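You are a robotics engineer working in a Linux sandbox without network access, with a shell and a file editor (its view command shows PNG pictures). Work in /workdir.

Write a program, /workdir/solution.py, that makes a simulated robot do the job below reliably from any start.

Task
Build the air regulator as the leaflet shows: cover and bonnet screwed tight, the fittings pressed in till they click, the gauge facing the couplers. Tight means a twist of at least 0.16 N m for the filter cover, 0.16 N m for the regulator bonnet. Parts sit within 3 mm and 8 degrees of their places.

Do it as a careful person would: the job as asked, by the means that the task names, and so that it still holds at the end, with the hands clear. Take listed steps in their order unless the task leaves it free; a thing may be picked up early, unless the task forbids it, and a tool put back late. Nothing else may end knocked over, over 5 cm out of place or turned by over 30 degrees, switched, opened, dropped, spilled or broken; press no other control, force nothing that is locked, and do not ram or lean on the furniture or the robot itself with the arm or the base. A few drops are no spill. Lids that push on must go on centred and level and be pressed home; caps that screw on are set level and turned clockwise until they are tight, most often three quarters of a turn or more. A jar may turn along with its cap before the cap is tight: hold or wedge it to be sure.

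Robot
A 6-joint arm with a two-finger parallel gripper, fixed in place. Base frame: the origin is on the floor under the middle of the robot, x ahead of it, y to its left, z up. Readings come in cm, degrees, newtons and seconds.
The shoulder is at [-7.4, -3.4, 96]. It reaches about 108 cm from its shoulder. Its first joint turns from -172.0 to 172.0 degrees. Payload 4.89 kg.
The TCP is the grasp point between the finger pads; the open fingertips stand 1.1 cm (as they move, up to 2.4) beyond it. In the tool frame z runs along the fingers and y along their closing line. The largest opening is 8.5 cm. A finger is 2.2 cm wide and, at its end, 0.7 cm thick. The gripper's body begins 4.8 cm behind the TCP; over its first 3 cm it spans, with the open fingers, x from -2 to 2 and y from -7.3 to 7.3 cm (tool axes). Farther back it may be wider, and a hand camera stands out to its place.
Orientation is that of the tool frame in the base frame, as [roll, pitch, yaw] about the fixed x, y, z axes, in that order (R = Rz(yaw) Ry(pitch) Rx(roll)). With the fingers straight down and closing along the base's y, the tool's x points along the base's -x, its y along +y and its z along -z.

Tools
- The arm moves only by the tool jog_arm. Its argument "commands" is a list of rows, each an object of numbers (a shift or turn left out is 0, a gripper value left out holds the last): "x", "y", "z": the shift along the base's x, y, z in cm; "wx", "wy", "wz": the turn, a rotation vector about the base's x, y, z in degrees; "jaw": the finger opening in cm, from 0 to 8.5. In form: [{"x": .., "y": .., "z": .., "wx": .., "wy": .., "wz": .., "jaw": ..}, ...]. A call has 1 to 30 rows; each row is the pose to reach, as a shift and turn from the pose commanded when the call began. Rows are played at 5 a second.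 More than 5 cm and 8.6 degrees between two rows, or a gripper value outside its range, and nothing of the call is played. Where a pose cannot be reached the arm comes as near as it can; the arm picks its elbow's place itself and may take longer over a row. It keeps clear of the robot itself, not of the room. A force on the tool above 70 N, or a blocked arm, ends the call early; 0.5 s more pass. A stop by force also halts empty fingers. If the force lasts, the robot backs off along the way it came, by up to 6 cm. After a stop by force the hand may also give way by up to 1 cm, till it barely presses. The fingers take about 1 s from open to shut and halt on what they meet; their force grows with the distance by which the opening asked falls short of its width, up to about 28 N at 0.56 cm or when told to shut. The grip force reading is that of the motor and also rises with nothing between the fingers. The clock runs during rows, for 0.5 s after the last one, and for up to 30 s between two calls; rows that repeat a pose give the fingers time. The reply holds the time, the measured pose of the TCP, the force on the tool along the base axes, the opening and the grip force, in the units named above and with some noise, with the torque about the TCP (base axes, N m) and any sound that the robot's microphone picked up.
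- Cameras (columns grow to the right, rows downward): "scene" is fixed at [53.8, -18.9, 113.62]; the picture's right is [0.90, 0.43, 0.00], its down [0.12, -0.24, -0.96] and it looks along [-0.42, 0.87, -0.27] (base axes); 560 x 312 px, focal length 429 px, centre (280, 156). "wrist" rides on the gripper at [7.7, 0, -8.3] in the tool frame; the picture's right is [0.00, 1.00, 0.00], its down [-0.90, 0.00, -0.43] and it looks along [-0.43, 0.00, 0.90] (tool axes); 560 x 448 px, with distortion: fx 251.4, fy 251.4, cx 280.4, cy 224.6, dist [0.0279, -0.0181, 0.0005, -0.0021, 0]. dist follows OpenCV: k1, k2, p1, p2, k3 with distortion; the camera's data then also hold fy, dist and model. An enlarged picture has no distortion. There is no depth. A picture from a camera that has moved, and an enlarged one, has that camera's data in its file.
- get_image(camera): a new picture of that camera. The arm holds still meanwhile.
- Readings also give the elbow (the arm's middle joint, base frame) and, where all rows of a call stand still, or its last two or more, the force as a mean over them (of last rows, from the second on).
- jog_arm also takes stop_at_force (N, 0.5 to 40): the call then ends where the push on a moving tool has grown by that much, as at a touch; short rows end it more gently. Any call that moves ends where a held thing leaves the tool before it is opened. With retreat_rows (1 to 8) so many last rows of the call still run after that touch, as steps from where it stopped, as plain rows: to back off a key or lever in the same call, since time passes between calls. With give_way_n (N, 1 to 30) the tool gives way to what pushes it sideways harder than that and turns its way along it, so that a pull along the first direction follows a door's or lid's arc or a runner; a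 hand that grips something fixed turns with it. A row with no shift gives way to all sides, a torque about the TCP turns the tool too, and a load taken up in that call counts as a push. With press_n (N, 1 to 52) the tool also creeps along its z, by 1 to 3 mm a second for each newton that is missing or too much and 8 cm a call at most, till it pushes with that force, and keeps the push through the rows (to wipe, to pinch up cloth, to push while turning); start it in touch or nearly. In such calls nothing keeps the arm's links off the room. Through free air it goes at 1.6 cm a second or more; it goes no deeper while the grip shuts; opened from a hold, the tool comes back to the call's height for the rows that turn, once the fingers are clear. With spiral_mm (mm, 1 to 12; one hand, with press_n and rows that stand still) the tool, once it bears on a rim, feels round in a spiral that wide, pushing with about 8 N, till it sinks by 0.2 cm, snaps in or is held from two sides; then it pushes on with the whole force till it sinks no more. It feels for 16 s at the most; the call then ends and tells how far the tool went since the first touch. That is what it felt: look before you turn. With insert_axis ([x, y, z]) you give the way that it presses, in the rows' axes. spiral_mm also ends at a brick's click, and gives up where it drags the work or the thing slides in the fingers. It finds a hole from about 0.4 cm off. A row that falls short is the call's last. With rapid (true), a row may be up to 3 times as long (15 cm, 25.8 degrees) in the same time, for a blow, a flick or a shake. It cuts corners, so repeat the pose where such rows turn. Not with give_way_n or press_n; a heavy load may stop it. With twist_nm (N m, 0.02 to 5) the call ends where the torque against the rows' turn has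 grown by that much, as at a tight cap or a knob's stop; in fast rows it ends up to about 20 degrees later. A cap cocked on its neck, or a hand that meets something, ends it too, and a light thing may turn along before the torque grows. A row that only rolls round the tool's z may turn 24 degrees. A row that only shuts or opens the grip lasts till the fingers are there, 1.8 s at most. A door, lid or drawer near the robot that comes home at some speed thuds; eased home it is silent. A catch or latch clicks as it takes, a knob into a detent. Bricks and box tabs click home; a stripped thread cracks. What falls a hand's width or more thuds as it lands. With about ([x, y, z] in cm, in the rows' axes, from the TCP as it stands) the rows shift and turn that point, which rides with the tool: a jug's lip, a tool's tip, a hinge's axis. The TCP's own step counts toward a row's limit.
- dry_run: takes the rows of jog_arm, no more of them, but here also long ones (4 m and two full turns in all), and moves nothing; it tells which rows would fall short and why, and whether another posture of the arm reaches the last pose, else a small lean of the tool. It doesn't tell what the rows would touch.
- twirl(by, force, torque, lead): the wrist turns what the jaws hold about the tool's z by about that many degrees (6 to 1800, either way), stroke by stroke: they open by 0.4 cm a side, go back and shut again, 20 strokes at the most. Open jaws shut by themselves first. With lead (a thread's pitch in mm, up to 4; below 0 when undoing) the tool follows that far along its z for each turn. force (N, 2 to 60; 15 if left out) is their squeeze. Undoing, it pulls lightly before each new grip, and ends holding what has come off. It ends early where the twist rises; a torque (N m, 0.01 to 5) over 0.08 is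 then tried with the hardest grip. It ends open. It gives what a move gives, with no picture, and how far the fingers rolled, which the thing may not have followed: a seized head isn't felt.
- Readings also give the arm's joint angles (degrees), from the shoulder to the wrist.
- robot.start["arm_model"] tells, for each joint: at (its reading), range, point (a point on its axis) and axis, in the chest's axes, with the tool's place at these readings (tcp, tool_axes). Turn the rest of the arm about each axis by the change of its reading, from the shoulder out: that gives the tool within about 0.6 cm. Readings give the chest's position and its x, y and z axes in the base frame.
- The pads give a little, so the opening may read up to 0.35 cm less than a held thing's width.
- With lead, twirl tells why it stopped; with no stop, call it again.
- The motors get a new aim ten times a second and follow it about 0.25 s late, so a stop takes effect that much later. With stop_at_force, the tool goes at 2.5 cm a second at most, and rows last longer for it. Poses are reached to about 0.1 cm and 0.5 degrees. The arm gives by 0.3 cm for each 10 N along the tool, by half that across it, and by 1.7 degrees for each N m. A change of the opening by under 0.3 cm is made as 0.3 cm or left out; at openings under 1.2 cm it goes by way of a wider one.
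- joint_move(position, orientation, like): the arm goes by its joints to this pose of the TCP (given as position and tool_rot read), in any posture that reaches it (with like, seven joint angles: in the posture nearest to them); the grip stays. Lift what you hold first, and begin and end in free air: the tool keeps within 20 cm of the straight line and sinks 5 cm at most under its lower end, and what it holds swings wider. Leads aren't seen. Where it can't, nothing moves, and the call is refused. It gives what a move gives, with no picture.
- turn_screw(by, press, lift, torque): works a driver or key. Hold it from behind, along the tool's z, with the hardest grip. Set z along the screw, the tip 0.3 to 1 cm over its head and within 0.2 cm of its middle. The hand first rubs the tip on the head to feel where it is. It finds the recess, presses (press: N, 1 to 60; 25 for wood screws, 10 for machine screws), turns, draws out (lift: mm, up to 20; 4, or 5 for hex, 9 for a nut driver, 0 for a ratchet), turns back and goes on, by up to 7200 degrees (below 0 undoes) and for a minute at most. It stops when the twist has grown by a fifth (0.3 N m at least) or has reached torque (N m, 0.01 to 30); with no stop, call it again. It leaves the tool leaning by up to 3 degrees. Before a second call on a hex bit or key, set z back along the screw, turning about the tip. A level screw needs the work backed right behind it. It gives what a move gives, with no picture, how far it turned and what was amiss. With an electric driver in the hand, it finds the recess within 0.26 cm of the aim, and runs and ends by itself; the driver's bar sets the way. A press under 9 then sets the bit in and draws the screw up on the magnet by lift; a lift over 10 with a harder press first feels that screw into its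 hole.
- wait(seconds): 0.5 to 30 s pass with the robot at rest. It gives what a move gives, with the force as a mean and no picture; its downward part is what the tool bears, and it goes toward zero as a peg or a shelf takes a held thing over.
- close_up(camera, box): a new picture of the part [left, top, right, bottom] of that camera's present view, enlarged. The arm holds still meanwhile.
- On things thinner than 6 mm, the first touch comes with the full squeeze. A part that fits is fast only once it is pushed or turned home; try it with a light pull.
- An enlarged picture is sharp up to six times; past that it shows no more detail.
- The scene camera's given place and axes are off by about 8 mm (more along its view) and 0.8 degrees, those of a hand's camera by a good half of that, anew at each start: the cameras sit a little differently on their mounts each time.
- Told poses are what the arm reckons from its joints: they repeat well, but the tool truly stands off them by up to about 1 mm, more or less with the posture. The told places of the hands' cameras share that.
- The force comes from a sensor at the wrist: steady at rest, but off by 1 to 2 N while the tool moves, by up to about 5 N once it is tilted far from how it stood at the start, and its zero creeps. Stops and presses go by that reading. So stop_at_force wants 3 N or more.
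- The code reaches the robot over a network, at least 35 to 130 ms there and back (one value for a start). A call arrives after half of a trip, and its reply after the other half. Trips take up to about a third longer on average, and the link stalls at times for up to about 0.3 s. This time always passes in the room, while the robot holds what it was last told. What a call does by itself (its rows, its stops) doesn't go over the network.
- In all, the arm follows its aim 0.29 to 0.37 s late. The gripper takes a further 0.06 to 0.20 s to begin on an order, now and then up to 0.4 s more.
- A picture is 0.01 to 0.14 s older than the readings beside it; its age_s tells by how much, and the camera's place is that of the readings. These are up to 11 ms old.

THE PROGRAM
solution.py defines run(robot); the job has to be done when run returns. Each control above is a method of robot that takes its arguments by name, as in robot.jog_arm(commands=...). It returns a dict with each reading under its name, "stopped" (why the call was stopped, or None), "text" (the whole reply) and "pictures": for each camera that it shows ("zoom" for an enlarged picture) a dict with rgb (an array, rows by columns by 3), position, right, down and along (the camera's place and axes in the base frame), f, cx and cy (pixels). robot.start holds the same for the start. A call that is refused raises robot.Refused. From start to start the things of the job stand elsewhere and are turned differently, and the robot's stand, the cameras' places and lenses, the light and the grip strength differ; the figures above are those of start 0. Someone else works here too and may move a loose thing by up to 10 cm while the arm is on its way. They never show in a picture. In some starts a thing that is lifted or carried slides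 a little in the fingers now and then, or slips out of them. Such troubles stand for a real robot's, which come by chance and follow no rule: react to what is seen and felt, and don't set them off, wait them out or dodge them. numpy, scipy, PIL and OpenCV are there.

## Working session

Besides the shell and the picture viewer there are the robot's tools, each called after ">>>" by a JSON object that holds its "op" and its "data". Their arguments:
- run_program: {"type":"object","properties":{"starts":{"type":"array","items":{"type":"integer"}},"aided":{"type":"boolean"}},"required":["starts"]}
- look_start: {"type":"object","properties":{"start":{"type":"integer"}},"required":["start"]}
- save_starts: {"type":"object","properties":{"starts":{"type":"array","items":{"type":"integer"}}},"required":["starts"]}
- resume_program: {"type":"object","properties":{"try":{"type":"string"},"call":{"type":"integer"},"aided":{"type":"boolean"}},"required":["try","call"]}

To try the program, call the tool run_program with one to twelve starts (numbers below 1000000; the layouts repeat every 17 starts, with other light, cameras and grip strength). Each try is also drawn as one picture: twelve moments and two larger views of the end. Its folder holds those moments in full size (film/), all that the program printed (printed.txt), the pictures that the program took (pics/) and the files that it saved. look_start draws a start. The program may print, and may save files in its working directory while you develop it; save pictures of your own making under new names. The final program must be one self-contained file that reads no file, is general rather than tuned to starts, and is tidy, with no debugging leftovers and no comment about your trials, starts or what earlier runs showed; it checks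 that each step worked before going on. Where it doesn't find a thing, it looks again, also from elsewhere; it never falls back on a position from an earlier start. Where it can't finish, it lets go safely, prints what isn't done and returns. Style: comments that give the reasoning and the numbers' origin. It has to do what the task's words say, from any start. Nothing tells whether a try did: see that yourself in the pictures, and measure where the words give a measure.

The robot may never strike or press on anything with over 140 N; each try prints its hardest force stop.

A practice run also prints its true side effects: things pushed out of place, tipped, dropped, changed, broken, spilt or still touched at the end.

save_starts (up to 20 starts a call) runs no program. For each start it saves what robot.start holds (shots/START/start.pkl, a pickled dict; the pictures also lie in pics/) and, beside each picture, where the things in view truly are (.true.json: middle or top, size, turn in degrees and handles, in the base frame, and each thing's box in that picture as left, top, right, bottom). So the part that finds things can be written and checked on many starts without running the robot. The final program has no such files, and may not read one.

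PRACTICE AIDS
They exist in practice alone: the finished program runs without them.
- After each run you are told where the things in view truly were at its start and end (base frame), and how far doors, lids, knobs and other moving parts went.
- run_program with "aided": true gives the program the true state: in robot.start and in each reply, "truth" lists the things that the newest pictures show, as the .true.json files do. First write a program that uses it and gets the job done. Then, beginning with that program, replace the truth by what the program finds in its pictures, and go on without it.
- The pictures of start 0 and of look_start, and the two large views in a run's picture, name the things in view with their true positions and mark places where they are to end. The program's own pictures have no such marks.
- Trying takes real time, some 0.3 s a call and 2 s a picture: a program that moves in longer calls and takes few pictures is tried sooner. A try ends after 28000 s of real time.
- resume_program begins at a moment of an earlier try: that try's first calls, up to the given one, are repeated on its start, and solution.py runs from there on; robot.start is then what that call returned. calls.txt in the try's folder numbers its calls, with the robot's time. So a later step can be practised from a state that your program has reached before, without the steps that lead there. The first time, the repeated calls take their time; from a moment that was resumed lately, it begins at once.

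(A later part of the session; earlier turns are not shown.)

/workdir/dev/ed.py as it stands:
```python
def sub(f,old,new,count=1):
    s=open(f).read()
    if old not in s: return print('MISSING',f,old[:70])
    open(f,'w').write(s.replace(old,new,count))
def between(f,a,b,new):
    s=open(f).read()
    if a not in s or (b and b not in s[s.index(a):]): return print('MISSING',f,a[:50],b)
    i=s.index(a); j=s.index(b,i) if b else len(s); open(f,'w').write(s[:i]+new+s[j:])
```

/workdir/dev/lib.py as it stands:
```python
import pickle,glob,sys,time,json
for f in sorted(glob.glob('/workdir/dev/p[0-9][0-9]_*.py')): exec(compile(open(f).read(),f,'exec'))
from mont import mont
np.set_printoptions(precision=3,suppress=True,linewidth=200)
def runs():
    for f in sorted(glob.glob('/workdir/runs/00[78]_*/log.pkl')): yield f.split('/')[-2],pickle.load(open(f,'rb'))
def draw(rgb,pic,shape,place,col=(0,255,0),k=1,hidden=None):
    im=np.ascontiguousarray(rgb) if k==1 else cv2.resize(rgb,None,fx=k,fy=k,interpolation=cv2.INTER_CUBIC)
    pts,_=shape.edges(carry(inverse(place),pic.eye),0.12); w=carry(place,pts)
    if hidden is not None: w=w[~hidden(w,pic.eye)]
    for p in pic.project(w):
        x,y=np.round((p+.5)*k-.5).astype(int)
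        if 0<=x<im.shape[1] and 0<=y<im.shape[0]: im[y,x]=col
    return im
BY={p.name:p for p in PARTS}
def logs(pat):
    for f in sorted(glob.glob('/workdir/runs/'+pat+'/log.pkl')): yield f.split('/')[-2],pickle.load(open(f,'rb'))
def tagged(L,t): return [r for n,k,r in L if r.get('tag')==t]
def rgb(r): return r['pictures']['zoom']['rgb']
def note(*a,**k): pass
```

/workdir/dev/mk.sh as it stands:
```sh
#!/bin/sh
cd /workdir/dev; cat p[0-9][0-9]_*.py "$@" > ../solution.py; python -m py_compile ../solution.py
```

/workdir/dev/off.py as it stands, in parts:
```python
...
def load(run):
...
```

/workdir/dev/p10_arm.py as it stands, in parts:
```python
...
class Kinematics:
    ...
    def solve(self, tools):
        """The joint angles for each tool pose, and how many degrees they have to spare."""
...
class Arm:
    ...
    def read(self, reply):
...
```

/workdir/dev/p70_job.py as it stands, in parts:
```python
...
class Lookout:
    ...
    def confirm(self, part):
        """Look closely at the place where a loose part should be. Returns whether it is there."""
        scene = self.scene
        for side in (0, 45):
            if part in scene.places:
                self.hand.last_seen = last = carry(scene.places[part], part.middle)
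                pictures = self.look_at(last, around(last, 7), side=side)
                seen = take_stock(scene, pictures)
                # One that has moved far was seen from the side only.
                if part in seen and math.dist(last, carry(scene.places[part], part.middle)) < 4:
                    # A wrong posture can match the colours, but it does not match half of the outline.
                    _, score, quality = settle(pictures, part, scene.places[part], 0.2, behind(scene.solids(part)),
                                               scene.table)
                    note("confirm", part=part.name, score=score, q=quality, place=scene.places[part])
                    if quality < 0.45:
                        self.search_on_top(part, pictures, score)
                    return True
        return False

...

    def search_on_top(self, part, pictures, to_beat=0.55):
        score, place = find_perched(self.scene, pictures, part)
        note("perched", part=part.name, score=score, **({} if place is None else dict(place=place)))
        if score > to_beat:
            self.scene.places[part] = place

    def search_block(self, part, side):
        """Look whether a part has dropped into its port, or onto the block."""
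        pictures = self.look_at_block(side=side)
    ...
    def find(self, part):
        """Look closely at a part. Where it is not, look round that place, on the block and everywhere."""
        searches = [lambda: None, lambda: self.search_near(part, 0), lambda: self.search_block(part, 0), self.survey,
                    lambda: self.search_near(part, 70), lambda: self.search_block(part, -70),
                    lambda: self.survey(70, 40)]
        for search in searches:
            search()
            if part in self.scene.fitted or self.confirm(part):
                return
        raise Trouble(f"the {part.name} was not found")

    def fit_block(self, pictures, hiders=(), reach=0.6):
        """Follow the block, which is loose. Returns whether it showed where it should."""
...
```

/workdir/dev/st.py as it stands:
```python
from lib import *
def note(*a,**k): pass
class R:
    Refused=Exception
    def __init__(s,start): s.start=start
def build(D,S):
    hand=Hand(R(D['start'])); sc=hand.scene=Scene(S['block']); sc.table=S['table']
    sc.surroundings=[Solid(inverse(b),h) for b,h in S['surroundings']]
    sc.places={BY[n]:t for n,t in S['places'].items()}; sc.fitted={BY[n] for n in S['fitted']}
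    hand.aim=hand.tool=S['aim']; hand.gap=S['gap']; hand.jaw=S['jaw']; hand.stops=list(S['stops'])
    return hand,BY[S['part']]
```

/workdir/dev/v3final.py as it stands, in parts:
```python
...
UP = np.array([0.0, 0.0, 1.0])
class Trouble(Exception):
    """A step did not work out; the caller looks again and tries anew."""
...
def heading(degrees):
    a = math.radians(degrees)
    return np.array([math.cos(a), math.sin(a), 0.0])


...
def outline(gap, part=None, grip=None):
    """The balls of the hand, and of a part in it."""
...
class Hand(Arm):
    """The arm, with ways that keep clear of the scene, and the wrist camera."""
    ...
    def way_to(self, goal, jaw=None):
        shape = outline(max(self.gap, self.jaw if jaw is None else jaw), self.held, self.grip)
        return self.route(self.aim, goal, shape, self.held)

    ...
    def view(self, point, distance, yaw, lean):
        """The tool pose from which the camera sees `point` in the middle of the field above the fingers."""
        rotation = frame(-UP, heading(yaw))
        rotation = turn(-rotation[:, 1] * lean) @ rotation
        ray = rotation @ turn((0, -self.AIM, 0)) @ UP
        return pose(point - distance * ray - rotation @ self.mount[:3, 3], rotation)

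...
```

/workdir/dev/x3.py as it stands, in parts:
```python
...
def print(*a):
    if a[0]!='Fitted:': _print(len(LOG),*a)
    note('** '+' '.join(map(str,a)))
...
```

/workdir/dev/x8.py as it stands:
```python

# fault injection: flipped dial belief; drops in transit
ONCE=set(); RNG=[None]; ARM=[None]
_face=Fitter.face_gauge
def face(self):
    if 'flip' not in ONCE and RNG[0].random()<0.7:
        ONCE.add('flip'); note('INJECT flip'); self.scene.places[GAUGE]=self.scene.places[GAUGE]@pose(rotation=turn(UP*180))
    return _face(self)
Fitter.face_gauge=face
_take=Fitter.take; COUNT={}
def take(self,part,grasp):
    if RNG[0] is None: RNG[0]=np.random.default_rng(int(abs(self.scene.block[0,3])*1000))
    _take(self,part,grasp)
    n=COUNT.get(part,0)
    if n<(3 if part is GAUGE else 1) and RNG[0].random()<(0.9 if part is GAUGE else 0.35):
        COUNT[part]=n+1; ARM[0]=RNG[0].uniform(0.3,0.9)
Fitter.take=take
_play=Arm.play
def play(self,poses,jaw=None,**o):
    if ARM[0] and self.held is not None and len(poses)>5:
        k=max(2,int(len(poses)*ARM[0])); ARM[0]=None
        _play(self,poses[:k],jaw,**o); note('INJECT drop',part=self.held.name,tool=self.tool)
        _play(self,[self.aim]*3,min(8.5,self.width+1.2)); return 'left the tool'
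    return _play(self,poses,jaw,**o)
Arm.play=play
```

View /tmp/a.png

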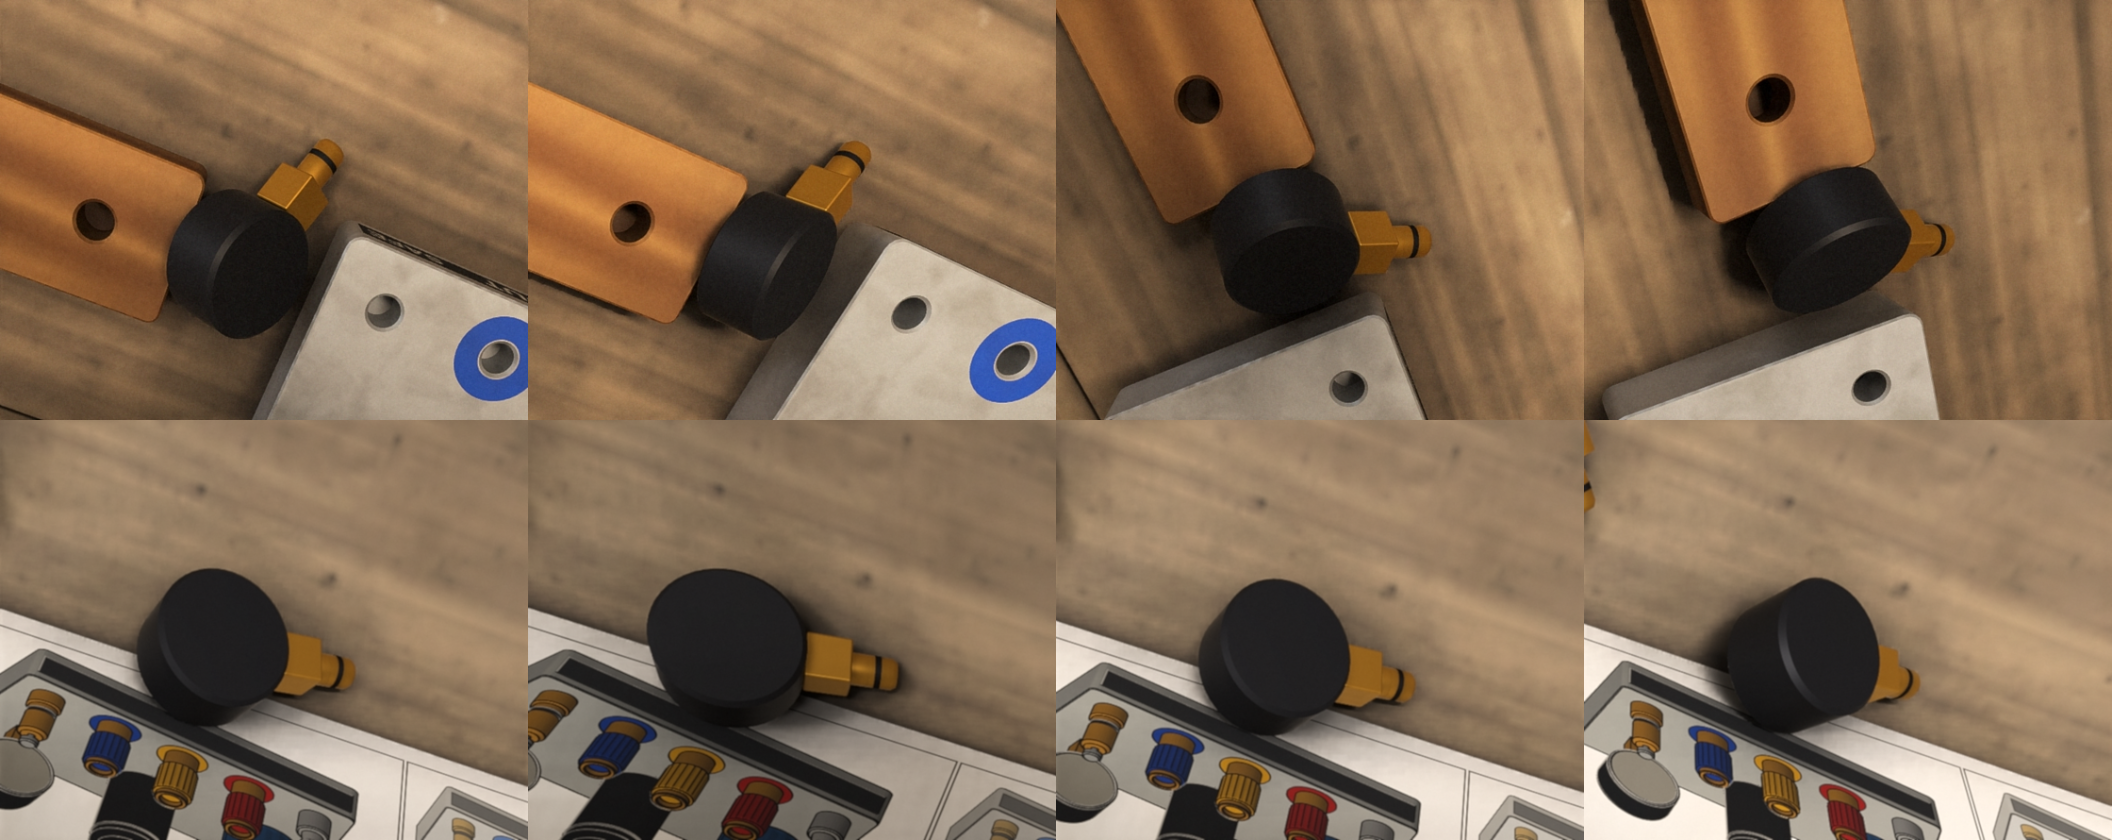

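```bash
cd /workdir/dev; cat > /tmp/e.py <<'EOF'
from ed import *
sub('p70_job.py','''where a loose part should be. Returns whether it is there."""''','''where a loose part should be. Returns whether it surely is there."""''')
sub('p70_job.py','''                    # A wrong posture can match the colours, but it does not match half of the outline.
''','')
sub('p70_job.py','''                    if quality < 0.45:
                        self.search_on_top(part, pictures, score)
                    return True
''','''                    # A wrong posture can match the colours, but not the outline as well.
                    if quality > 0.45 or score > 0.7 or self.search_on_top(part, pictures, score):
                        return True
''')
sub('p70_job.py','''    def search_on_top(self, part, pictures, to_beat=0.55):
''','''    def search_on_top(self, part, pictures, to_beat=0.55):
        """Returns whether the pictures show the part on or against other things."""
''')
sub('p70_job.py','''            self.scene.places[part] = place

    def search_block''','''            self.scene.places[part] = place
        return score > to_beat

    def search_block''')
sub('p70_job.py','''                return
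        raise Trouble(f"the {part.name} was not found")
''','''                return
        # A doubtful sighting is still worth going to: the look before each grasp will tell.
        if part not in self.scene.places:
            raise Trouble(f"the {part.name} was not found")
''')
EOF
PYTHONPATH=. python /tmp/e.py; sed -i 's/RNG\[0\].random()<(0.9 if part is GAUGE else 0.35)/RNG[0].random()<(0.6 if part is GAUGE else 0.6)/; s/n<(3 if part is GAUGE else 1)/n<(2 if part is GAUGE else 1)/; s/RNG\[0\].random()<0.7/RNG[0].random()<0.2/; s/uniform(0.3,0.9)/uniform(0.15,1.0)/' x8.py; ./mk.sh x3.py x8.py
```

```text
(no output)
```

>>> {"op": "run_program", "data": {"starts": [1,6,7,8,9,10,11,12], "aided": true}}

```text
start 1: the program ran to its end; ended at 2870 s after 940 calls; force stops 0; side effects: none; picture: runs/040_start1/film.png
truly, at the start (base frame, cm): filter element middle [44.8, 53.5, 76.0], turned 35.0 degrees; valve plunger middle [79.0, 7.5, 76.5], turned 119.0 degrees; coil spring middle [51.8, 4.2, 75.5], turned -79.0 degrees; hose nipple middle [64.3, 58.7, 74.9], turned -84.0 degrees; red coupler middle [74.1, 44.8, 75.1], turned 136.0 degrees; yellow coupler middle [71.1, 28.3, 75.1], turned -60.0 degrees; blue coupler middle [69.8, -4.6, 75.1], turned -92.0 degrees; safety valve middle [48.1, 10.8, 74.9], turned 153.0 degrees; pressure gauge middle [76.5, 17.3, 75.1], turned 111.0 degrees; filter cover middle [75.4, 36.5, 76.1], turned -116.0 degrees; regulator bonnet middle [45.7, -3.3, 75.9], turned 130.0 degrees; wooden stand middle [59.0, 2.5, 75.1], turned -90.0 degrees; regulator block middle [61.0, 25.0, 75.9], turned -90.0 degrees
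truly, at the end (base frame, cm): hose nipple middle [58.2, 33.4, 77.9], turned 166.0 degrees; red coupler middle [75.9, 46.5, 75.1], turned 45.0 degrees; yellow coupler middle [80.5, 30.2, 76.6], turned 146.0 degrees; blue coupler middle [57.6, 21.1, 78.0], turned 151.0 degrees; safety valve middle [57.5, 17.0, 78.3], turned 102.0 degrees; pressure gauge middle [62.7, 17.8, 78.9], turned -93.0 degrees; filter cover middle [63.3, 31.8, 79.5], turned 74.0 degrees; regulator bonnet middle [63.0, 24.8, 80.0], turned -120.0 degrees; leaflet middle [96.1, 21.0, 87.3], turned -95.0 degrees; regulator block middle [60.9, 25.1, 75.9], turned -93.0 degrees; wooden stand middle [59.0, 47.5, 75.1], turned -90.0 degrees; wooden stand middle [59.0, 2.5, 75.1], turned -90.0 degrees
116 Trouble: the coil spring slipped out of the fingers
149 Trouble: there is no room to set the coil spring in
170 Trouble: there is no room to set the coil spring in
197 Trouble: there is no room to set the coil spring in
303 Trouble: the fingers missed the safety valve
319 Trouble: the safety valve slipped out of the fingers
363 Trouble: the hose nipple slipped out of the fingers
432 Trouble: the yellow coupler slipped out of the fingers
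472 Trouble: the yellow coupler does not come to lie well
508 Trouble: the yellow coupler does not come to lie well
544 Trouble: the yellow coupler does not come to lie well
580 Trouble: the yellow coupler does not come to lie well
616 Trouble: the yellow coupler does not come to lie well
652 Trouble: the yellow coupler does not come to lie well
688 Trouble: the yellow coupler does not come to lie well
724 Trouble: the yellow coupler does not come to lie well
760 Trouble: the yellow coupler does not come to lie well
796 Trouble: the yellow coupler does not come to lie well
832 Trouble: the yellow coupler does not come to lie well
868 Trouble: the yellow coupler does not come to lie well
904 Trouble: the yellow coupler does not come to lie well
940 Trouble: the yellow coupler does not come to lie well
940 Stopped: the yellow coupler does not come to lie well
940 Not done: yellow coupler, red coupler
cpu 693 calls 940

start 6: the program ran to its end; ended at 1785 s after 700 calls; force stops 0; side effects: none; picture: runs/040_start6/film.png
truly, at the start (base frame, cm): filter element middle [35.5, 72.8, 76.0], turned -152.0 degrees; valve plunger middle [25.6, 54.9, 76.5], turned -56.0 degrees; coil spring middle [39.3, 67.6, 75.5], turned 95.0 degrees; hose nipple middle [24.3, 78.9, 74.9], turned 15.0 degrees; red coupler middle [26.3, 62.5, 75.1], turned -45.0 degrees; yellow coupler middle [13.3, 54.0, 75.1], turned 73.0 degrees; blue coupler middle [66.8, 46.6, 75.1], turned 106.0 degrees; safety valve middle [58.3, 53.8, 74.9], turned 139.0 degrees; pressure gauge middle [66.2, 27.3, 75.1], turned 144.0 degrees; filter cover middle [20.4, 48.9, 76.1], turned -49.0 degrees; regulator bonnet middle [49.4, 25.7, 75.9], turned 80.0 degrees; wooden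 stand middle [21.3, 70.8, 75.1], turned -50.0 degrees; regulator block middle [39.6, 53.7, 75.9], turned -45.0 degrees
truly, at the end (base frame, cm): hose nipple middle [31.6, 57.6, 77.9], turned 128.0 degrees; red coupler middle [34.3, 54.6, 78.0], turned -164.0 degrees; yellow coupler middle [37.1, 51.6, 78.0], turned -162.0 degrees; blue coupler middle [39.8, 48.5, 78.0], turned 13.0 degrees; safety valve middle [42.6, 45.5, 78.3], turned 171.0 degrees; pressure gauge middle [45.8, 49.7, 78.9], turned -47.0 degrees; filter cover middle [36.4, 60.1, 79.5], turned 176.0 degrees; regulator bonnet middle [41.1, 54.9, 80.0], turned 77.0 degrees; wooden stand middle [54.0, 36.3, 75.1], turned -44.0 degrees; regulator block middle [39.4, 53.7, 75.9], turned -48.0 degrees; leaflet middle [64.5, 76.6, 87.3], turned -43.0 degrees; wooden stand middle [21.3, 70.8, 75.1], turned -50.0 degrees
60 Trouble: the filter cover slipped out of the fingers
129 Trouble: the coil spring slipped out of the fingers
183 Trouble: the regulator bonnet slipped out of the fingers
235 Trouble: the pressure gauge slipped out of the fingers
275 Trouble: the pressure gauge was not found
335 Trouble: the pressure gauge slipped out of the fingers
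430 Trouble: the pressure gauge slipped out of the fingers
445 Trouble: the pressure gauge slipped out of the fingers
512 Trouble: the safety valve slipped out of the fingers
581 Trouble: the blue coupler slipped out of the fingers
649 Trouble: the red coupler slipped out of the fingers
664 Trouble: the red coupler slipped out of the fingers
700 The regulator is built.
cpu 639 calls 700

start 7: the program ran to its end; ended at 1103 s after 507 calls; force stops 0; side effects: none; picture: runs/040_start7/film.png
truly, at the start (base frame, cm): filter element middle [75.8, 27.8, 76.0], turned -136.0 degrees; valve plunger middle [46.4, 36.2, 76.5], turned -175.0 degrees; coil spring middle [64.1, 25.1, 75.5], turned 5.0 degrees; hose nipple middle [69.0, 33.9, 74.9], turned -162.0 degrees; red coupler middle [75.7, 47.9, 75.1], turned -163.0 degrees; yellow coupler middle [64.5, 40.1, 75.1], turned -117.0 degrees; blue coupler middle [69.2, 16.4, 75.1], turned -5.0 degrees; safety valve middle [44.0, 19.8, 74.9], turned 144.0 degrees; pressure gauge middle [64.4, 5.7, 75.1], turned -123.0 degrees; filter cover middle [73.6, 41.1, 76.1], turned -42.0 degrees; regulator bonnet middle [74.1, 8.8, 75.9], turned 7.0 degrees; regulator block middle [56.0, 25.0, 75.9], turned -90.0 degrees; wooden stand middle [54.0, 2.5, 75.1], turned -90.0 degrees; leaflet middle [91.5, 22.6, 87.3], turned -93.0 degrees; wooden stand middle [54.0, 47.5, 75.1], turned -90.0 degrees
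truly, at the end (base frame, cm): hose nipple middle [53.0, 33.2, 77.9], turned 110.0 degrees; red coupler middle [53.0, 29.1, 78.0], turned 109.0 degrees; yellow coupler middle [53.0, 25.0, 78.0], turned 157.0 degrees; blue coupler middle [52.9, 20.9, 78.0], turned 171.0 degrees; safety valve middle [52.9, 16.8, 78.3], turned -87.0 degrees; pressure gauge middle [58.1, 17.8, 78.9], turned -90.0 degrees; filter cover middle [58.2, 31.8, 79.5], turned 77.0 degrees; regulator bonnet middle [58.2, 24.8, 80.0], turned 64.0 degrees; regulator block middle [56.1, 25.0, 75.9], turned -90.0 degrees; wooden stand middle [54.0, 2.5, 75.1], turned -90.0 degrees; leaflet middle [91.5, 22.6, 87.3], turned -93.0 degrees; wooden stand middle [54.0, 47.5, 75.1], turned -90.0 degrees
96 Trouble: the valve plunger slipped out of the fingers
138 Trouble: the coil spring slipped out of the fingers
185 Trouble: the regulator bonnet is no longer where it was
268 Trouble: the safety valve slipped out of the fingers
312 Trouble: the hose nipple slipped out of the fingers
370 Trouble: the blue coupler slipped out of the fingers
457 Trouble: the red coupler slipped out of the fingers
507 The regulator is built.
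cpu 186 calls 507

start 8: the program ran to its end; ended at 0 s after 0 calls; force stops 0; side effects: none; picture: runs/040_start8/film.png
truly, at the start (base frame, cm): filter element middle [20.7, 75.7, 76.0], turned -17.0 degrees; valve plunger middle [26.2, 68.4, 76.5], turned -56.0 degrees; coil spring middle [57.4, 38.7, 75.5], turned -168.0 degrees; hose nipple middle [26.8, 75.4, 74.9], turned -130.0 degrees; red coupler middle [37.6, 63.8, 75.1], turned -50.0 degrees; yellow coupler middle [37.2, 77.3, 75.1], turned 80.0 degrees; blue coupler middle [32.3, 41.2, 75.1], turned -93.0 degrees; safety valve middle [49.9, 48.3, 74.9], turned -48.0 degrees; pressure gauge middle [22.6, 47.7, 75.1], turned 65.0 degrees; filter cover middle [0.0, 63.1, 76.1], turned 42.0 degrees; regulator bonnet middle [57.7, 50.0, 75.9], turned -160.0 degrees; regulator block middle [32.5, 53.7, 75.9], turned -45.0 degrees; wooden stand middle [15.2, 68.2, 75.1], turned -45.0 degrees
truly, at the end (base frame, cm): filter element middle [20.7, 75.7, 76.0], turned -17.0 degrees; valve plunger middle [26.2, 68.4, 76.5], turned -56.0 degrees; coil spring middle [57.4, 38.7, 75.5], turned -168.0 degrees; hose nipple middle [26.8, 75.4, 74.9], turned -130.0 degrees; red coupler middle [37.6, 63.8, 75.1], turned -50.0 degrees; yellow coupler middle [37.2, 77.3, 75.1], turned 80.0 degrees; blue coupler middle [32.3, 41.2, 75.1], turned -93.0 degrees; safety valve middle [49.9, 48.3, 74.9], turned -48.0 degrees; pressure gauge middle [22.6, 47.7, 75.1], turned 65.0 degrees; filter cover middle [0.0, 63.1, 76.1], turned 42.0 degrees; regulator bonnet middle [57.7, 50.0, 75.9], turned -160.0 degrees; regulator block middle [32.5, 53.7, 75.9], turned -45.0 degrees; wooden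 stand middle [15.2, 68.2, 75.1], turned -45.0 degrees
0 Trouble: the block was not found
0 Trouble: the block was not found
0 Trouble: the block was not found
0 Stopped: the block was not found
0 Not done: filter element, filter cover, valve plunger, coil spring, regulator bonnet, pressure gauge, safety valve, hose nipple, blue coupler, yellow coupler, red coupler
cpu 0 calls 0

start 9: the program ran to its end; ended at 1059 s after 435 calls; force stops 0; side effects: none; picture: runs/040_start9/film.png
truly, at the start (base frame, cm): filter element middle [17.7, 80.2, 76.0], turned -97.0 degrees; valve plunger middle [52.3, 45.3, 76.5], turned -38.0 degrees; coil spring middle [37.4, 74.1, 75.5], turned 52.0 degrees; hose nipple middle [30.5, 81.7, 74.9], turned -104.0 degrees; red coupler middle [8.4, 64.9, 75.1], turned 130.0 degrees; yellow coupler middle [26.9, 41.7, 75.1], turned 18.0 degrees; blue coupler middle [18.4, 49.3, 75.1], turned 47.0 degrees; safety valve middle [14.9, 55.9, 74.9], turned 131.0 degrees; pressure gauge middle [35.0, 38.6, 75.1], turned 157.0 degrees; filter cover middle [30.1, 71.5, 76.1], turned 165.0 degrees; regulator bonnet middle [44.5, 44.7, 75.9], turned 138.0 degrees; wooden stand middle [11.7, 71.8, 75.1], turned -45.0 degrees; regulator block middle [29.0, 57.3, 75.9], turned -45.0 degrees
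truly, at the end (base frame, cm): hose nipple middle [21.0, 61.0, 77.9], turned 150.0 degrees; red coupler middle [8.4, 64.9, 75.1], turned 130.0 degrees; yellow coupler middle [15.3, 31.2, 75.1], turned -119.0 degrees; blue coupler middle [29.6, 52.2, 78.0], turned -170.0 degrees; safety valve middle [32.5, 49.3, 78.3], turned -126.0 degrees; pressure gauge middle [35.5, 53.6, 78.9], turned -45.0 degrees; filter cover middle [25.6, 63.6, 79.5], turned 154.0 degrees; regulator bonnet middle [30.6, 58.6, 80.0], turned -46.0 degrees; wooden stand middle [43.6, 33.9, 75.1], turned -62.0 degrees
38 Trouble: the filter element slipped out of the fingers
76 Trouble: the filter cover slipped out of the fingers
124 Trouble: the valve plunger slipped out of the fingers
162 Trouble: the coil spring slipped out of the fingers
200 Trouble: the regulator bonnet slipped out of the fingers
230 Trouble: the pressure gauge slipped out of the fingers
246 Trouble: the pressure gauge slipped out of the fingers
301 Trouble: the safety valve slipped out of the fingers
414 Trouble: the yellow coupler slipped out of the fingers
435 Trouble: no view of that place
435 Trouble: no view of that place
435 Trouble: no view of that place
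435 Trouble: no view of that place
435 Trouble: no view of that place
435 Trouble: no view of that place
435 Trouble: no view of that place
435 Trouble: no view of that place
435 Trouble: no view of that place
435 Trouble: no view of that place
435 Trouble: no view of that place
435 Trouble: no view of that place
435 Trouble: no view of that place
435 Trouble: no view of that place
435 Stopped: no view of that place
435 Not done: yellow coupler, red coupler
cpu 202 calls 435

start 10: the program ran to its end; ended at 1343 s after 564 calls; force stops 0; side effects: none; picture: runs/040_start10/film.png
truly, at the start (base frame, cm): filter element middle [34.6, 63.8, 76.0], turned 121.0 degrees; valve plunger middle [65.7, 41.9, 76.5], turned -22.0 degrees; coil spring middle [37.4, 72.5, 75.5], turned 109.0 degrees; hose nipple middle [31.2, 77.4, 74.9], turned 48.0 degrees; red coupler middle [10.6, 49.9, 75.1], turned -167.0 degrees; yellow coupler middle [21.8, 47.5, 75.1], turned -158.0 degrees; blue coupler middle [23.7, 40.5, 75.1], turned -173.0 degrees; safety valve middle [25.1, 36.8, 74.9], turned 145.0 degrees; pressure gauge middle [42.0, 57.6, 75.1], turned -169.0 degrees; filter cover middle [16.1, 56.1, 76.1], turned -120.0 degrees; regulator bonnet middle [52.7, 47.0, 75.9], turned -116.0 degrees; cylinder liner middle [75.7, 15.6, 76.5], turned -45.0 degrees; wooden stand middle [43.5, 40.0, 75.1], turned -45.0 degrees; valve plate middle [84.9, 9.9, 74.5], turned -48.0 degrees
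truly, at the end (base frame, cm): hose nipple middle [21.0, 60.9, 77.9], turned 145.0 degrees; red coupler middle [23.7, 59.8, 77.9], turned -161.0 degrees; yellow coupler middle [26.8, 55.1, 78.0], turned -8.0 degrees; blue coupler middle [29.7, 52.2, 78.0], turned 178.0 degrees; safety valve middle [32.6, 49.3, 78.3], turned -62.0 degrees; pressure gauge middle [35.6, 53.7, 78.9], turned -45.0 degrees; filter cover middle [25.7, 63.6, 79.5], turned -131.0 degrees; regulator bonnet middle [30.6, 58.6, 80.0], turned -113.0 degrees; regulator block middle [29.0, 57.3, 75.9], turned -45.0 degrees; wooden stand middle [43.6, 39.8, 75.1], turned -45.0 degrees; leaflet middle [53.0, 80.8, 87.3], turned -49.0 degrees; wooden stand middle [11.7, 71.8, 75.1], turned -45.0 degrees
32 Trouble: the filter element is no longer where it was
179 Trouble: the pressure gauge slipped out of the fingers
199 Trouble: the pressure gauge slipped out of the fingers
238 Trouble: the gauge does not face the couplers
268 Trouble: the safety valve slipped out of the fingers
378 Trouble: the yellow coupler slipped out of the fingers
420 Trouble: the red coupler slipped out of the fingers
499 Trouble: the red coupler does not come to lie well
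516 Trouble: the red coupler cannot be taken where it lies
520 Trouble: the red coupler cannot be taken where it lies
524 Trouble: the red coupler cannot be taken where it lies
528 Trouble: the red coupler cannot be taken where it lies
532 Trouble: the red coupler cannot be taken where it lies
536 Trouble: the red coupler cannot be taken where it lies
540 Trouble: the red coupler cannot be taken where it lies
544 Trouble: the red coupler cannot be taken where it lies
548 Trouble: the red coupler cannot be taken where it lies
552 Trouble: the red coupler cannot be taken where it lies
556 Trouble: the red coupler cannot be taken where it lies
560 Trouble: the red coupler cannot be taken where it lies
564 Trouble: the red coupler cannot be taken where it lies
564 Stopped: the red coupler cannot be taken where it lies
564 Not done: red coupler
cpu 382 calls 564

start 11: the program ran to its end; ended at 1445 s after 621 calls; force stops 0; side effects: air cover on the floor; picture: runs/040_start11/film.png
truly, at the start (base frame, cm): filter element middle [3.5, 77.1, 76.0], turned 85.0 degrees; valve plunger middle [28.8, 79.9, 76.5], turned 136.0 degrees; coil spring middle [44.0, 60.9, 75.5], turned 55.0 degrees; hose nipple middle [9.3, 91.8, 74.9], turned 84.0 degrees; red coupler middle [5.7, 56.7, 75.1], turned 22.0 degrees; yellow coupler middle [39.4, 66.5, 75.1], turned -28.0 degrees; blue coupler middle [52.3, 37.6, 75.1], turned -96.0 degrees; safety valve middle [22.6, 40.3, 74.9], turned -36.0 degrees; pressure gauge middle [17.1, 60.1, 75.1], turned 65.0 degrees; filter cover middle [-0.8, 61.7, 76.1], turned -179.0 degrees; regulator bonnet middle [60.4, 65.4, 75.9], turned -27.0 degrees; regulator block middle [29.0, 64.3, 75.9], turned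 -45.0 degrees; wooden stand middle [11.7, 78.8, 75.1], turned -45.0 degrees
truly, at the end (base frame, cm): filter element middle [25.7, 70.7, 78.8], turned 64.0 degrees; valve plunger middle [28.8, 79.9, 76.5], turned 136.0 degrees; coil spring middle [44.0, 60.9, 75.5], turned 55.0 degrees; hose nipple middle [9.3, 91.8, 74.9], turned 84.0 degrees; red coupler middle [5.7, 56.7, 75.1], turned 22.0 degrees; yellow coupler middle [39.4, 66.5, 75.1], turned -28.0 degrees; blue coupler middle [52.3, 37.6, 75.1], turned -96.0 degrees; safety valve middle [22.6, 40.3, 74.9], turned -36.0 degrees; pressure gauge middle [17.1, 60.1, 75.1], turned 65.0 degrees; regulator bonnet middle [60.4, 65.4, 75.9], turned -27.0 degrees; wooden stand middle [43.5, 47.0, 75.1], turned -45.0 degrees
60 Trouble: the filter cover slipped out of the fingers
101 Trouble: the filter cover was not found
141 Trouble: the filter cover was not found
181 Trouble: the filter cover was not found
221 Trouble: the filter cover was not found
261 Trouble: the filter cover was not found
301 Trouble: the filter cover was not found
341 Trouble: the filter cover was not found
381 Trouble: the filter cover was not found
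421 Trouble: the filter cover was not found
461 Trouble: the filter cover was not found
501 Trouble: the filter cover was not found
541 Trouble: the filter cover was not found
581 Trouble: the filter cover was not found
621 Trouble: the filter cover was not found
621 Stopped: the filter cover was not found
621 Not done: filter cover, valve plunger, coil spring, regulator bonnet, pressure gauge, safety valve, hose nipple, blue coupler, yellow coupler, red coupler
cpu 517 calls 621

start 12: the program ran to its end; ended at 1192 s after 563 calls; force stops 0; side effects: none; picture: runs/040_start12/film.png
truly, at the start (base frame, cm): filter element middle [36.0, 72.9, 76.0], turned -107.0 degrees; valve plunger middle [36.0, 34.0, 76.5], turned -14.0 degrees; coil spring middle [33.5, 26.2, 75.5], turned 19.0 degrees; hose nipple middle [6.1, 76.8, 74.9], turned 147.0 degrees; red coupler middle [18.5, 55.9, 75.1], turned -39.0 degrees; yellow coupler middle [40.8, 61.9, 75.1], turned 117.0 degrees; blue coupler middle [56.0, 54.4, 75.1], turned 124.0 degrees; safety valve middle [60.0, 34.5, 74.9], turned 126.0 degrees; pressure gauge middle [51.4, 23.4, 75.1], turned 101.0 degrees; filter cover middle [23.5, 41.4, 76.1], turned -16.0 degrees; regulator bonnet middle [66.8, 46.1, 75.9], turned -27.0 degrees; regulator block middle [32.5, 53.7, 75.9], turned -45.0 degrees; wooden stand middle [15.2, 68.2, 75.1], turned -45.0 degrees
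truly, at the end (base frame, cm): hose nipple middle [24.5, 57.3, 77.9], turned 157.0 degrees; red coupler middle [27.3, 54.3, 78.0], turned -134.0 degrees; yellow coupler middle [30.1, 51.3, 78.0], turned -153.0 degrees; blue coupler middle [32.9, 48.4, 78.0], turned 103.0 degrees; safety valve middle [35.8, 45.4, 78.3], turned -68.0 degrees; pressure gauge middle [38.8, 49.7, 78.9], turned -47.0 degrees; filter cover middle [29.2, 59.9, 79.5], turned -79.0 degrees; regulator bonnet middle [34.0, 54.8, 80.0], turned 18.0 degrees; wooden stand middle [47.0, 36.4, 75.1], turned -45.0 degrees; regulator block middle [32.4, 53.5, 75.9], turned -47.0 degrees; leaflet middle [54.2, 79.5, 87.3], turned -44.0 degrees; wooden stand middle [15.2, 68.2, 75.1], turned -45.0 degrees
38 Trouble: the filter element slipped out of the fingers
109 Trouble: the valve plunger slipped out of the fingers
149 Trouble: the fingers missed the coil spring
165 Trouble: the coil spring slipped out of the fingers
239 Trouble: the pressure gauge slipped out of the fingers
255 Trouble: the pressure gauge slipped out of the fingers
322 Trouble: the safety valve slipped out of the fingers
366 Trouble: the hose nipple slipped out of the fingers
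409 Trouble: the blue coupler slipped out of the fingers
468 Trouble: the yellow coupler slipped out of the fingers
527 Trouble: the red coupler slipped out of the fingers
563 The regulator is built.
cpu 198 calls 563
```

```bash
cd /workdir/dev; sed -n 84,218p p10_arm.py; ls ../shots | tr '\n' ' '; python - <<'EOF'
exec(open('st.py').read())
d=pickle.load(open('/workdir/runs/040_start8/log2.pkl','rb')); s=d['start']
print({k:v for k,v in s.items() if k in('position','tool_rot','joint angles','chest position','elbow')})
h=Hand(R(s)); print(h.kinematics.solve([h.tool]))
EOF
```

```text
            math.degrees(math.acos(np.clip(cosine, -1.0, 1.0))))


def line(a, b, step=4.5, swing=8.0):
    """The poses after `a` on the straight way to `b`."""
    distance, angle = gap_between(a, b)
    count = max(1, math.ceil(max(distance / step, angle / swing)))
    shift, vector = b[:3, 3] - a[:3, 3], turn_vector(b[:3, :3] @ a[:3, :3].T)
    return [pose(a[:3, 3] + shift * k, turn(vector * k) @ a[:3, :3])
            for k in np.arange(1, count + 1) / count]


# ----------------------------------------------------------------------------
# The arm
# ----------------------------------------------------------------------------

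class Kinematics:
    """The six joints in closed form, elbow up, with the lengths that the robot tells."""

    HOUSING = 6.6  # the radius of the balls round the forearm and the wrist

    def __init__(self, start):
        model = start["arm_model"]
        used = [0, 1, 3, 4, 5, 6]  # the third entry is a joint that this arm lacks
        chest = np.array(start["chest position"], float)
        points = np.array(model["point"], float)[used] + chest
        axes = np.array(model["axis"], float)[used]
        self.limits = np.array(model["range"], float)[used]
        self.base = points[0]
        across = axes[1]
        self.upper = np.linalg.norm(np.cross(points[2] - points[1], across))
        self.fore = np.linalg.norm(np.cross(points[3] - points[2], across))
        self.offset = (points[4] - points[0]) @ across
        self.knuckle = (points[4] - points[5]) @ axes[4]
        self.hand = (np.array(model["tcp"]) + chest - points[4]) @ axes[5]

    def solve(self, tools):
        """The joint angles for each tool pose, and how many degrees they have to spare."""
        tools = np.asarray(tools)
        x, y, z, position = tools[:, :3].transpose(2, 0, 1)
        wrist = position - self.hand * z - self.base
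        span = np.maximum(np.hypot(wrist[:, 0], wrist[:, 1]), self.offset)
        q1 = np.arctan2(wrist[:, 1], wrist[:, 0]) - np.arcsin(self.offset / span)
        out = np.column_stack([np.cos(q1), np.sin(q1), 0 * q1])
        pitch = np.arctan2(dot(z, out), -z[:, 2])
        knuckle = np.cos(pitch)[:, None] * out + np.sin(pitch)[:, None] * UP
        first = wrist - self.knuckle * knuckle
        r, h = dot(first, out), first[:, 2]
        cosine = (r * r + h * h - self.upper ** 2 - self.fore ** 2) / (2 * self.upper * self.fore)
        q3 = np.arccos(np.clip(cosine, -1, 1))
        q2 = np.arctan2(r, h) - np.arctan2(self.fore * np.sin(q3), self.upper + self.fore * np.cos(q3))
        q5 = np.arccos(np.clip(dot(z, np.cross(UP, out)), -1, 1))
        q6 = np.arctan2(dot(y, knuckle), -dot(x, knuckle))
        q = np.degrees(np.column_stack([q1, q2, q3, pitch + q2 + q3, q5, q6]))
        spares = [np.minimum(q - self.limits[:, 0], self.limits[:, 1] - q).min(1)]
        # Near a straight elbow or wrist, small steps of the tool take large ones of the joints.
        spares += [(q[:, 2] - 12) / 2, (q[:, 4] - 12) / 2]
        # The robot keeps its gripper off its forearm, its wrist off its pedestal and its elbow
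        # off its back; these are the bounds that dry_run gives for that.
        spares += [146 - q[:, 4], 1.5 * (r - 15.5 - 0.7 * np.maximum(-6 - h, 0)),
                   q[:, 1] + 12 + 0.6 * np.maximum(50 - q[:, 0], 0)]
        return q, np.min(spares, 0)

    def links(self, q):
        """For rows of joint angles: the elbow, the forearm's end, and the axes of the three wrist joints."""
        q1, q2, q3, q4, q5, _ = np.radians(q).T[..., None]
        out = np.hstack([np.cos(q1), np.sin(q1), 0 * q1])
        across = np.cross(UP, out)
        elbow = self.base + self.upper * (np.sin(q2) * out + np.cos(q2) * UP)
        end = elbow + self.fore * (np.sin(q2 + q3) * out + np.cos(q2 + q3) * UP)
        knuckle = np.cos(q4 - q2 - q3) * out + np.sin(q4 - q2 - q3) * UP
        return elbow, end, across, knuckle, np.sin(q5) * np.cross(across, knuckle) + np.cos(q5) * across

    def rotations(self, q):
        """The tool's rotation for rows of joint angles."""
        *_, knuckle, z = self.links(q)
        q6 = np.radians(q[:, 5:])
        x = -np.cos(q6) * knuckle - np.sin(q6) * np.cross(z, knuckle)
        return np.stack([x, np.cross(z, x), z], -1)

    def housings(self, q):
        """The centres of balls that cover the forearm's end and the wrist's housings."""
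        elbow, end, across, knuckle, _ = self.links(q)
        corner = end + self.offset * across
        return np.stack([end + k * across for k in (-2, 1, 4.5, 8.5)] + [corner + k * knuckle for k in (-2, 2)]
                        + [end + k * (elbow - end) for k in (0.15, 0.3, 0.45)], 1)


class Arm:
    """Plays lists of tool poses and keeps the newest readings."""

    ROWS = 30
    GIVE = 0.045  # cm for each newton: 0.03 in the arm, and half as much again in the fingers

    def __init__(self, robot):
        self.robot = robot
        self.kinematics = Kinematics(robot.start)
        self.clicks = 0  # how many have been heard
        self.read(robot.start)
        self.aim = self.tool
        self.jaw = self.gap

    def call(self, control, **arguments):
        try:
            return getattr(self.robot, control)(**arguments)
        except self.robot.Refused as refusal:
            raise Trouble(f"{control} was refused: {refusal}") from refusal

    def read(self, reply):
        self.reply = reply
        self.clicks += any(word in str(reply.get("heard")) for word in ("snap", "click"))
        rotation = Rotation.from_euler("xyz", reply["tool_rot"], degrees=True).as_matrix()
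        self.tool = pose(reply["position"], rotation)
        self.force = np.array(reply["wrist_force"], float)
        self.gap = reply["finger_gap"]
        return reply

    def play(self, poses, jaw=None, **options):
        """Go through the poses. Returns why the robot stopped early, if it did."""
        if jaw is not None:
            self.jaw = float(np.clip(jaw, 0.0, 8.5))
        for first in range(0, len(poses), self.ROWS):
            chunk, rows = poses[first:first + self.ROWS], []
            for t in chunk:
                values = [*(t[:3, 3] - self.aim[:3, 3]), *turn_vector(t[:3, :3] @ self.aim[:3, :3].T)]
                row = dict(zip(("x", "y", "z", "wx", "wy", "wz"), (round(float(v), 4) for v in values)))
                rows.append(row if jaw is None else dict(row, jaw=self.jaw))
            reply = self.read(self.call("jog_arm", commands=rows, **options))
            stopped = reply["stopped"] or ("out of reach" if "out of reach" in reply["text"] else "")
            if stopped or gap_between(self.tool, chunk[-1])[0] > 1.5 + self.GIVE * np.linalg.norm(self.force):
                self.aim = self.tool
                return stopped or "fell short"
            self.aim = chunk[-1]
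        return ""

0 1 10 11 12 13 14 15 16 2 3 4 5 6 7 8 9 {'position': [17.95, 39.78, 109.4], 'tool_rot': [179.9, 0.0, -180.0], 'joint angles': [54.5, -13.2, 0.0, 108.8, 95.6, 90.0, 54.4], 'elbow': [-0.19, -7.5, 137.39], 'chest position': [-0.01, 0.01, 96.01]}
(array([[ 54.401, -13.249, 108.796,  95.628,  89.942,  54.401]]), array([-1.249]))
```

>>> {"op": "save_starts", "data": {"starts": [1008,1009,1010,1011,1012,1013,1014,1015,1016,1017,1018,1019,1020,1021,1022,1023,1024,1025,1026,1028]}}

```text
shots/1008: start.pkl, pics/000_scene.true.json, pics/000_wrist.true.json
shots/1009: start.pkl, pics/000_scene.true.json, pics/000_wrist.true.json
shots/1010: start.pkl, pics/000_scene.true.json, pics/000_wrist.true.json
shots/1011: start.pkl, pics/000_scene.true.json, pics/000_wrist.true.json
shots/1012: start.pkl, pics/000_scene.true.json, pics/000_wrist.true.json
shots/1013: start.pkl, pics/000_scene.true.json, pics/000_wrist.true.json
shots/1014: start.pkl, pics/000_scene.true.json, pics/000_wrist.true.json
shots/1015: start.pkl, pics/000_scene.true.json, pics/000_wrist.true.json
shots/1016: start.pkl, pics/000_scene.true.json, pics/000_wrist.true.json
shots/1017: start.pkl, pics/000_scene.true.json, pics/000_wrist.true.json
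shots/1018: start.pkl, pics/000_scene.true.json, pics/000_wrist.true.json
shots/1019: start.pkl, pics/000_scene.true.json, pics/000_wrist.true.json
shots/1020: start.pkl, pics/000_scene.true.json, pics/000_wrist.true.json
shots/1021: start.pkl, pics/000_scene.true.json, pics/000_wrist.true.json
shots/1022: start.pkl, pics/000_scene.true.json, pics/000_wrist.true.json
shots/1023: start.pkl, pics/000_scene.true.json, pics/000_wrist.true.json
shots/1024: start.pkl, pics/000_scene.true.json, pics/000_wrist.true.json
shots/1025: start.pkl, pics/000_scene.true.json, pics/000_wrist.true.json
shots/1026: start.pkl, pics/000_scene.true.json, pics/000_wrist.true.json
shots/1028: start.pkl, pics/000_scene.true.json, pics/000_wrist.true.json
```

```bash
cd /workdir/dev; cat > e38.py <<'EOF'
exec(open('st.py').read())
import os
rows=[]
for n in sorted(map(int,os.listdir('../shots')),key=lambda n:(n%17,n)):
    s=pickle.load(open('../shots/%d/start.pkl'%n,'rb')); h=Hand(R(s)); q,sp=h.kinematics.solve([h.tool])
    ok=[h.way_to(h.view(heading(b)*r+UP*75,50,b+180,l),8.5) is not None for r,b,l in ((64,58,0),(64,58,12),(64,20,0))]
    print(n%17,n,s['position'],np.round(q[0]).astype(int),'%.0f'%sp[0],'ik err %.1f'%np.abs(q[0]-np.delete(s['joint angles'],2)).max(),*map(int,ok))
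EOF
python e38.py; head -3 ../runs/03[78]_start76/calls.txt | cut -c1-200; python -c "
import json,glob
for f in sorted(glob.glob('/workdir/runs/*/pics/000_wrist.json')):
    n=int(f.split('start')[1].split('/')[0])
    if n%17==8: print(f.split('/')[3],json.load(open(f))['position'])"
```

```text
0 0 [-21.17, 51.86, 106.21] [104  12  89 101  90 104] 24 ik err 0.1 1 1 0
0 1020 [50.19, 31.72, 104.14] [ 21   6  98 105  90  21] 36 ik err 0.1 1 1 1
1 1 [50.69, 11.98, 106.27] [ -2  -6 107 101  90  -2] 28 ik err 0.0 1 1 1
1 1021 [56.06, 0.84, 104.26] [-15   1 104 105  90 -15] 34 ik err 0.1 1 1 1
2 2 [63.65, 10.69, 104.12] [ -3  12  91 104  90  -3] 39 ik err 0.1 1 1 1
2 1022 [53.37, 29.31, 106.85] [ 18   7  93 101  90  18] 39 ik err 0.1 1 1 1
3 3 [-3.75, 46.6, 103.62] [ 85  -3 109 106  90  85] 9 ik err 0.1 1 1 0
3 1023 [24.59, 56.39, 105.46] [ 59  13  89 101  90  59] 25 ik err 0.0 1 1 1
4 4 [16.59, 46.4, 104.51] [ 61  -3 108 104  90  61] 9 ik err 0.0 1 1 1
4 1024 [33.05, 48.75, 102.68] [ 47   9  98 106  90  47] 23 ik err 0.1 1 1 1
5 5 [10.83, 48.99, 100.48] [ 69   1 110 111  90  69] 13 ik err 0.1 1 1 1
5 1008 [15.11, 53.22, 104.57] [ 66   6  98 104  90  66] 18 ik err 0.0 1 1 1
5 1025 [58.18, 8.78, 107.36] [ -5   4  97 100  90  -5] 39 ik err 0.0 1 1 1
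6 6 [5.83, 43.81, 98.68] [ 72  -6 119 113  90  72] 6 ik err 0.1 1 1 0
6 1009 [44.28, 35.58, 103.32] [ 28   4 102 106  90  28] 29 ik err 0.1 1 1 1
6 1026 [49.71, 28.76, 100.24] [ 18   5 105 111  90  18] 36 ik err 0.0 1 1 1
7 7 [56.29, 13.96, 103.19] [  1   4 102 106  90   1] 37 ik err 0.1 1 1 1
7 1010 [55.55, 7.25, 104.53] [ -7   0 104 104  90  -7] 34 ik err 0.1 1 1 1
8 8 [17.95, 39.78, 109.4] [ 54 -13 109  96  90  54] -1 ik err 0.1 0 0 0
8 1011 [27.56, 41.52, 99.19] [ 46  -2 114 113  90  46] 13 ik err 0.1 1 1 1
8 1028 [33.05, 37.7, 100.53] [ 37  -3 114 111  90  37] 16 ik err 0.1 1 1 1
9 9 [0.4, 44.69, 106.44] [ 80  -7 108 101  90  80] 5 ik err 0.1 1 1 0
9 1012 [45.97, 33.34, 108.97] [25  2 96 98 90 25] 29 ik err 0.1 1 1 1
10 10 [54.81, 22.23, 105.48] [ 10   5  98 103  90  10] 39 ik err 0.1 1 1 1
10 1013 [47.42, 35.32, 99.33] [ 26   9 103 112  90  26] 35 ik err 0.0 1 1 1
11 11 [4.95, 49.67, 105.89] [ 76  -1 103 102  90  76] 11 ik err 0.1 1 1 1
11 1014 [41.31, 38.57, 99.49] [ 33   6 106 112  90  33] 28 ik err 0.1 1 1 1
12 12 [11.99, 46.47, 107.17] [ 66  -5 105 100  90  66] 7 ik err 0.1 1 1 1
12 1015 [7.56, 46.62, 99.99] [ 71  -2 114 111  90  71] 10 ik err 0.1 1 1 1
13 13 [37.4, 34.68, 99.07] [ 31  -2 115 113  90  31] 22 ik err 0.1 1 1 1
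13 1016 [52.19, 20.28, 107.75] [  8   0 100  99  90   8] 35 ik err 0.1 1 1 1
14 14 [43.81, 36.38, 103.92] [ 29   4 101 105  90  29] 28 ik err 0.0 1 1 1
14 1017 [27.22, 50.42, 99.45] [ 53   9 103 111  90  53] 21 ik err 0.1 1 1 1
15 15 [52.36, 19.83, 106.63] [  8   0 101 101  90   8] 35 ik err 0.1 1 1 1
15 1018 [34.14, 40.57, 101.81] [ 40   0 108 109  90  40] 19 ik err 0.1 1 1 1
16 16 [53.76, 15.86, 106.65] [  3   0 101 101  90   3] 34 ik err 0.1 1 1 1
16 1019 [4.25, 58.48, 101.19] [ 78  13  95 108  90  78] 25 ik err 0.1 1 1 1
1 2.5 s jog_arm
2 2.6 s close_up
3 6.0 s jog_arm
026_start42 [46.39, 35.27, 107.85]
027_start42 [46.39, 35.27, 107.85]
028_start42 [46.39, 35.27, 107.85]
030_start59 [53.31, 16.26, 116.66]
037_start76 [23.43, 56.65, 107.68]
040_start8 [10.29, 39.7, 117.66]
```

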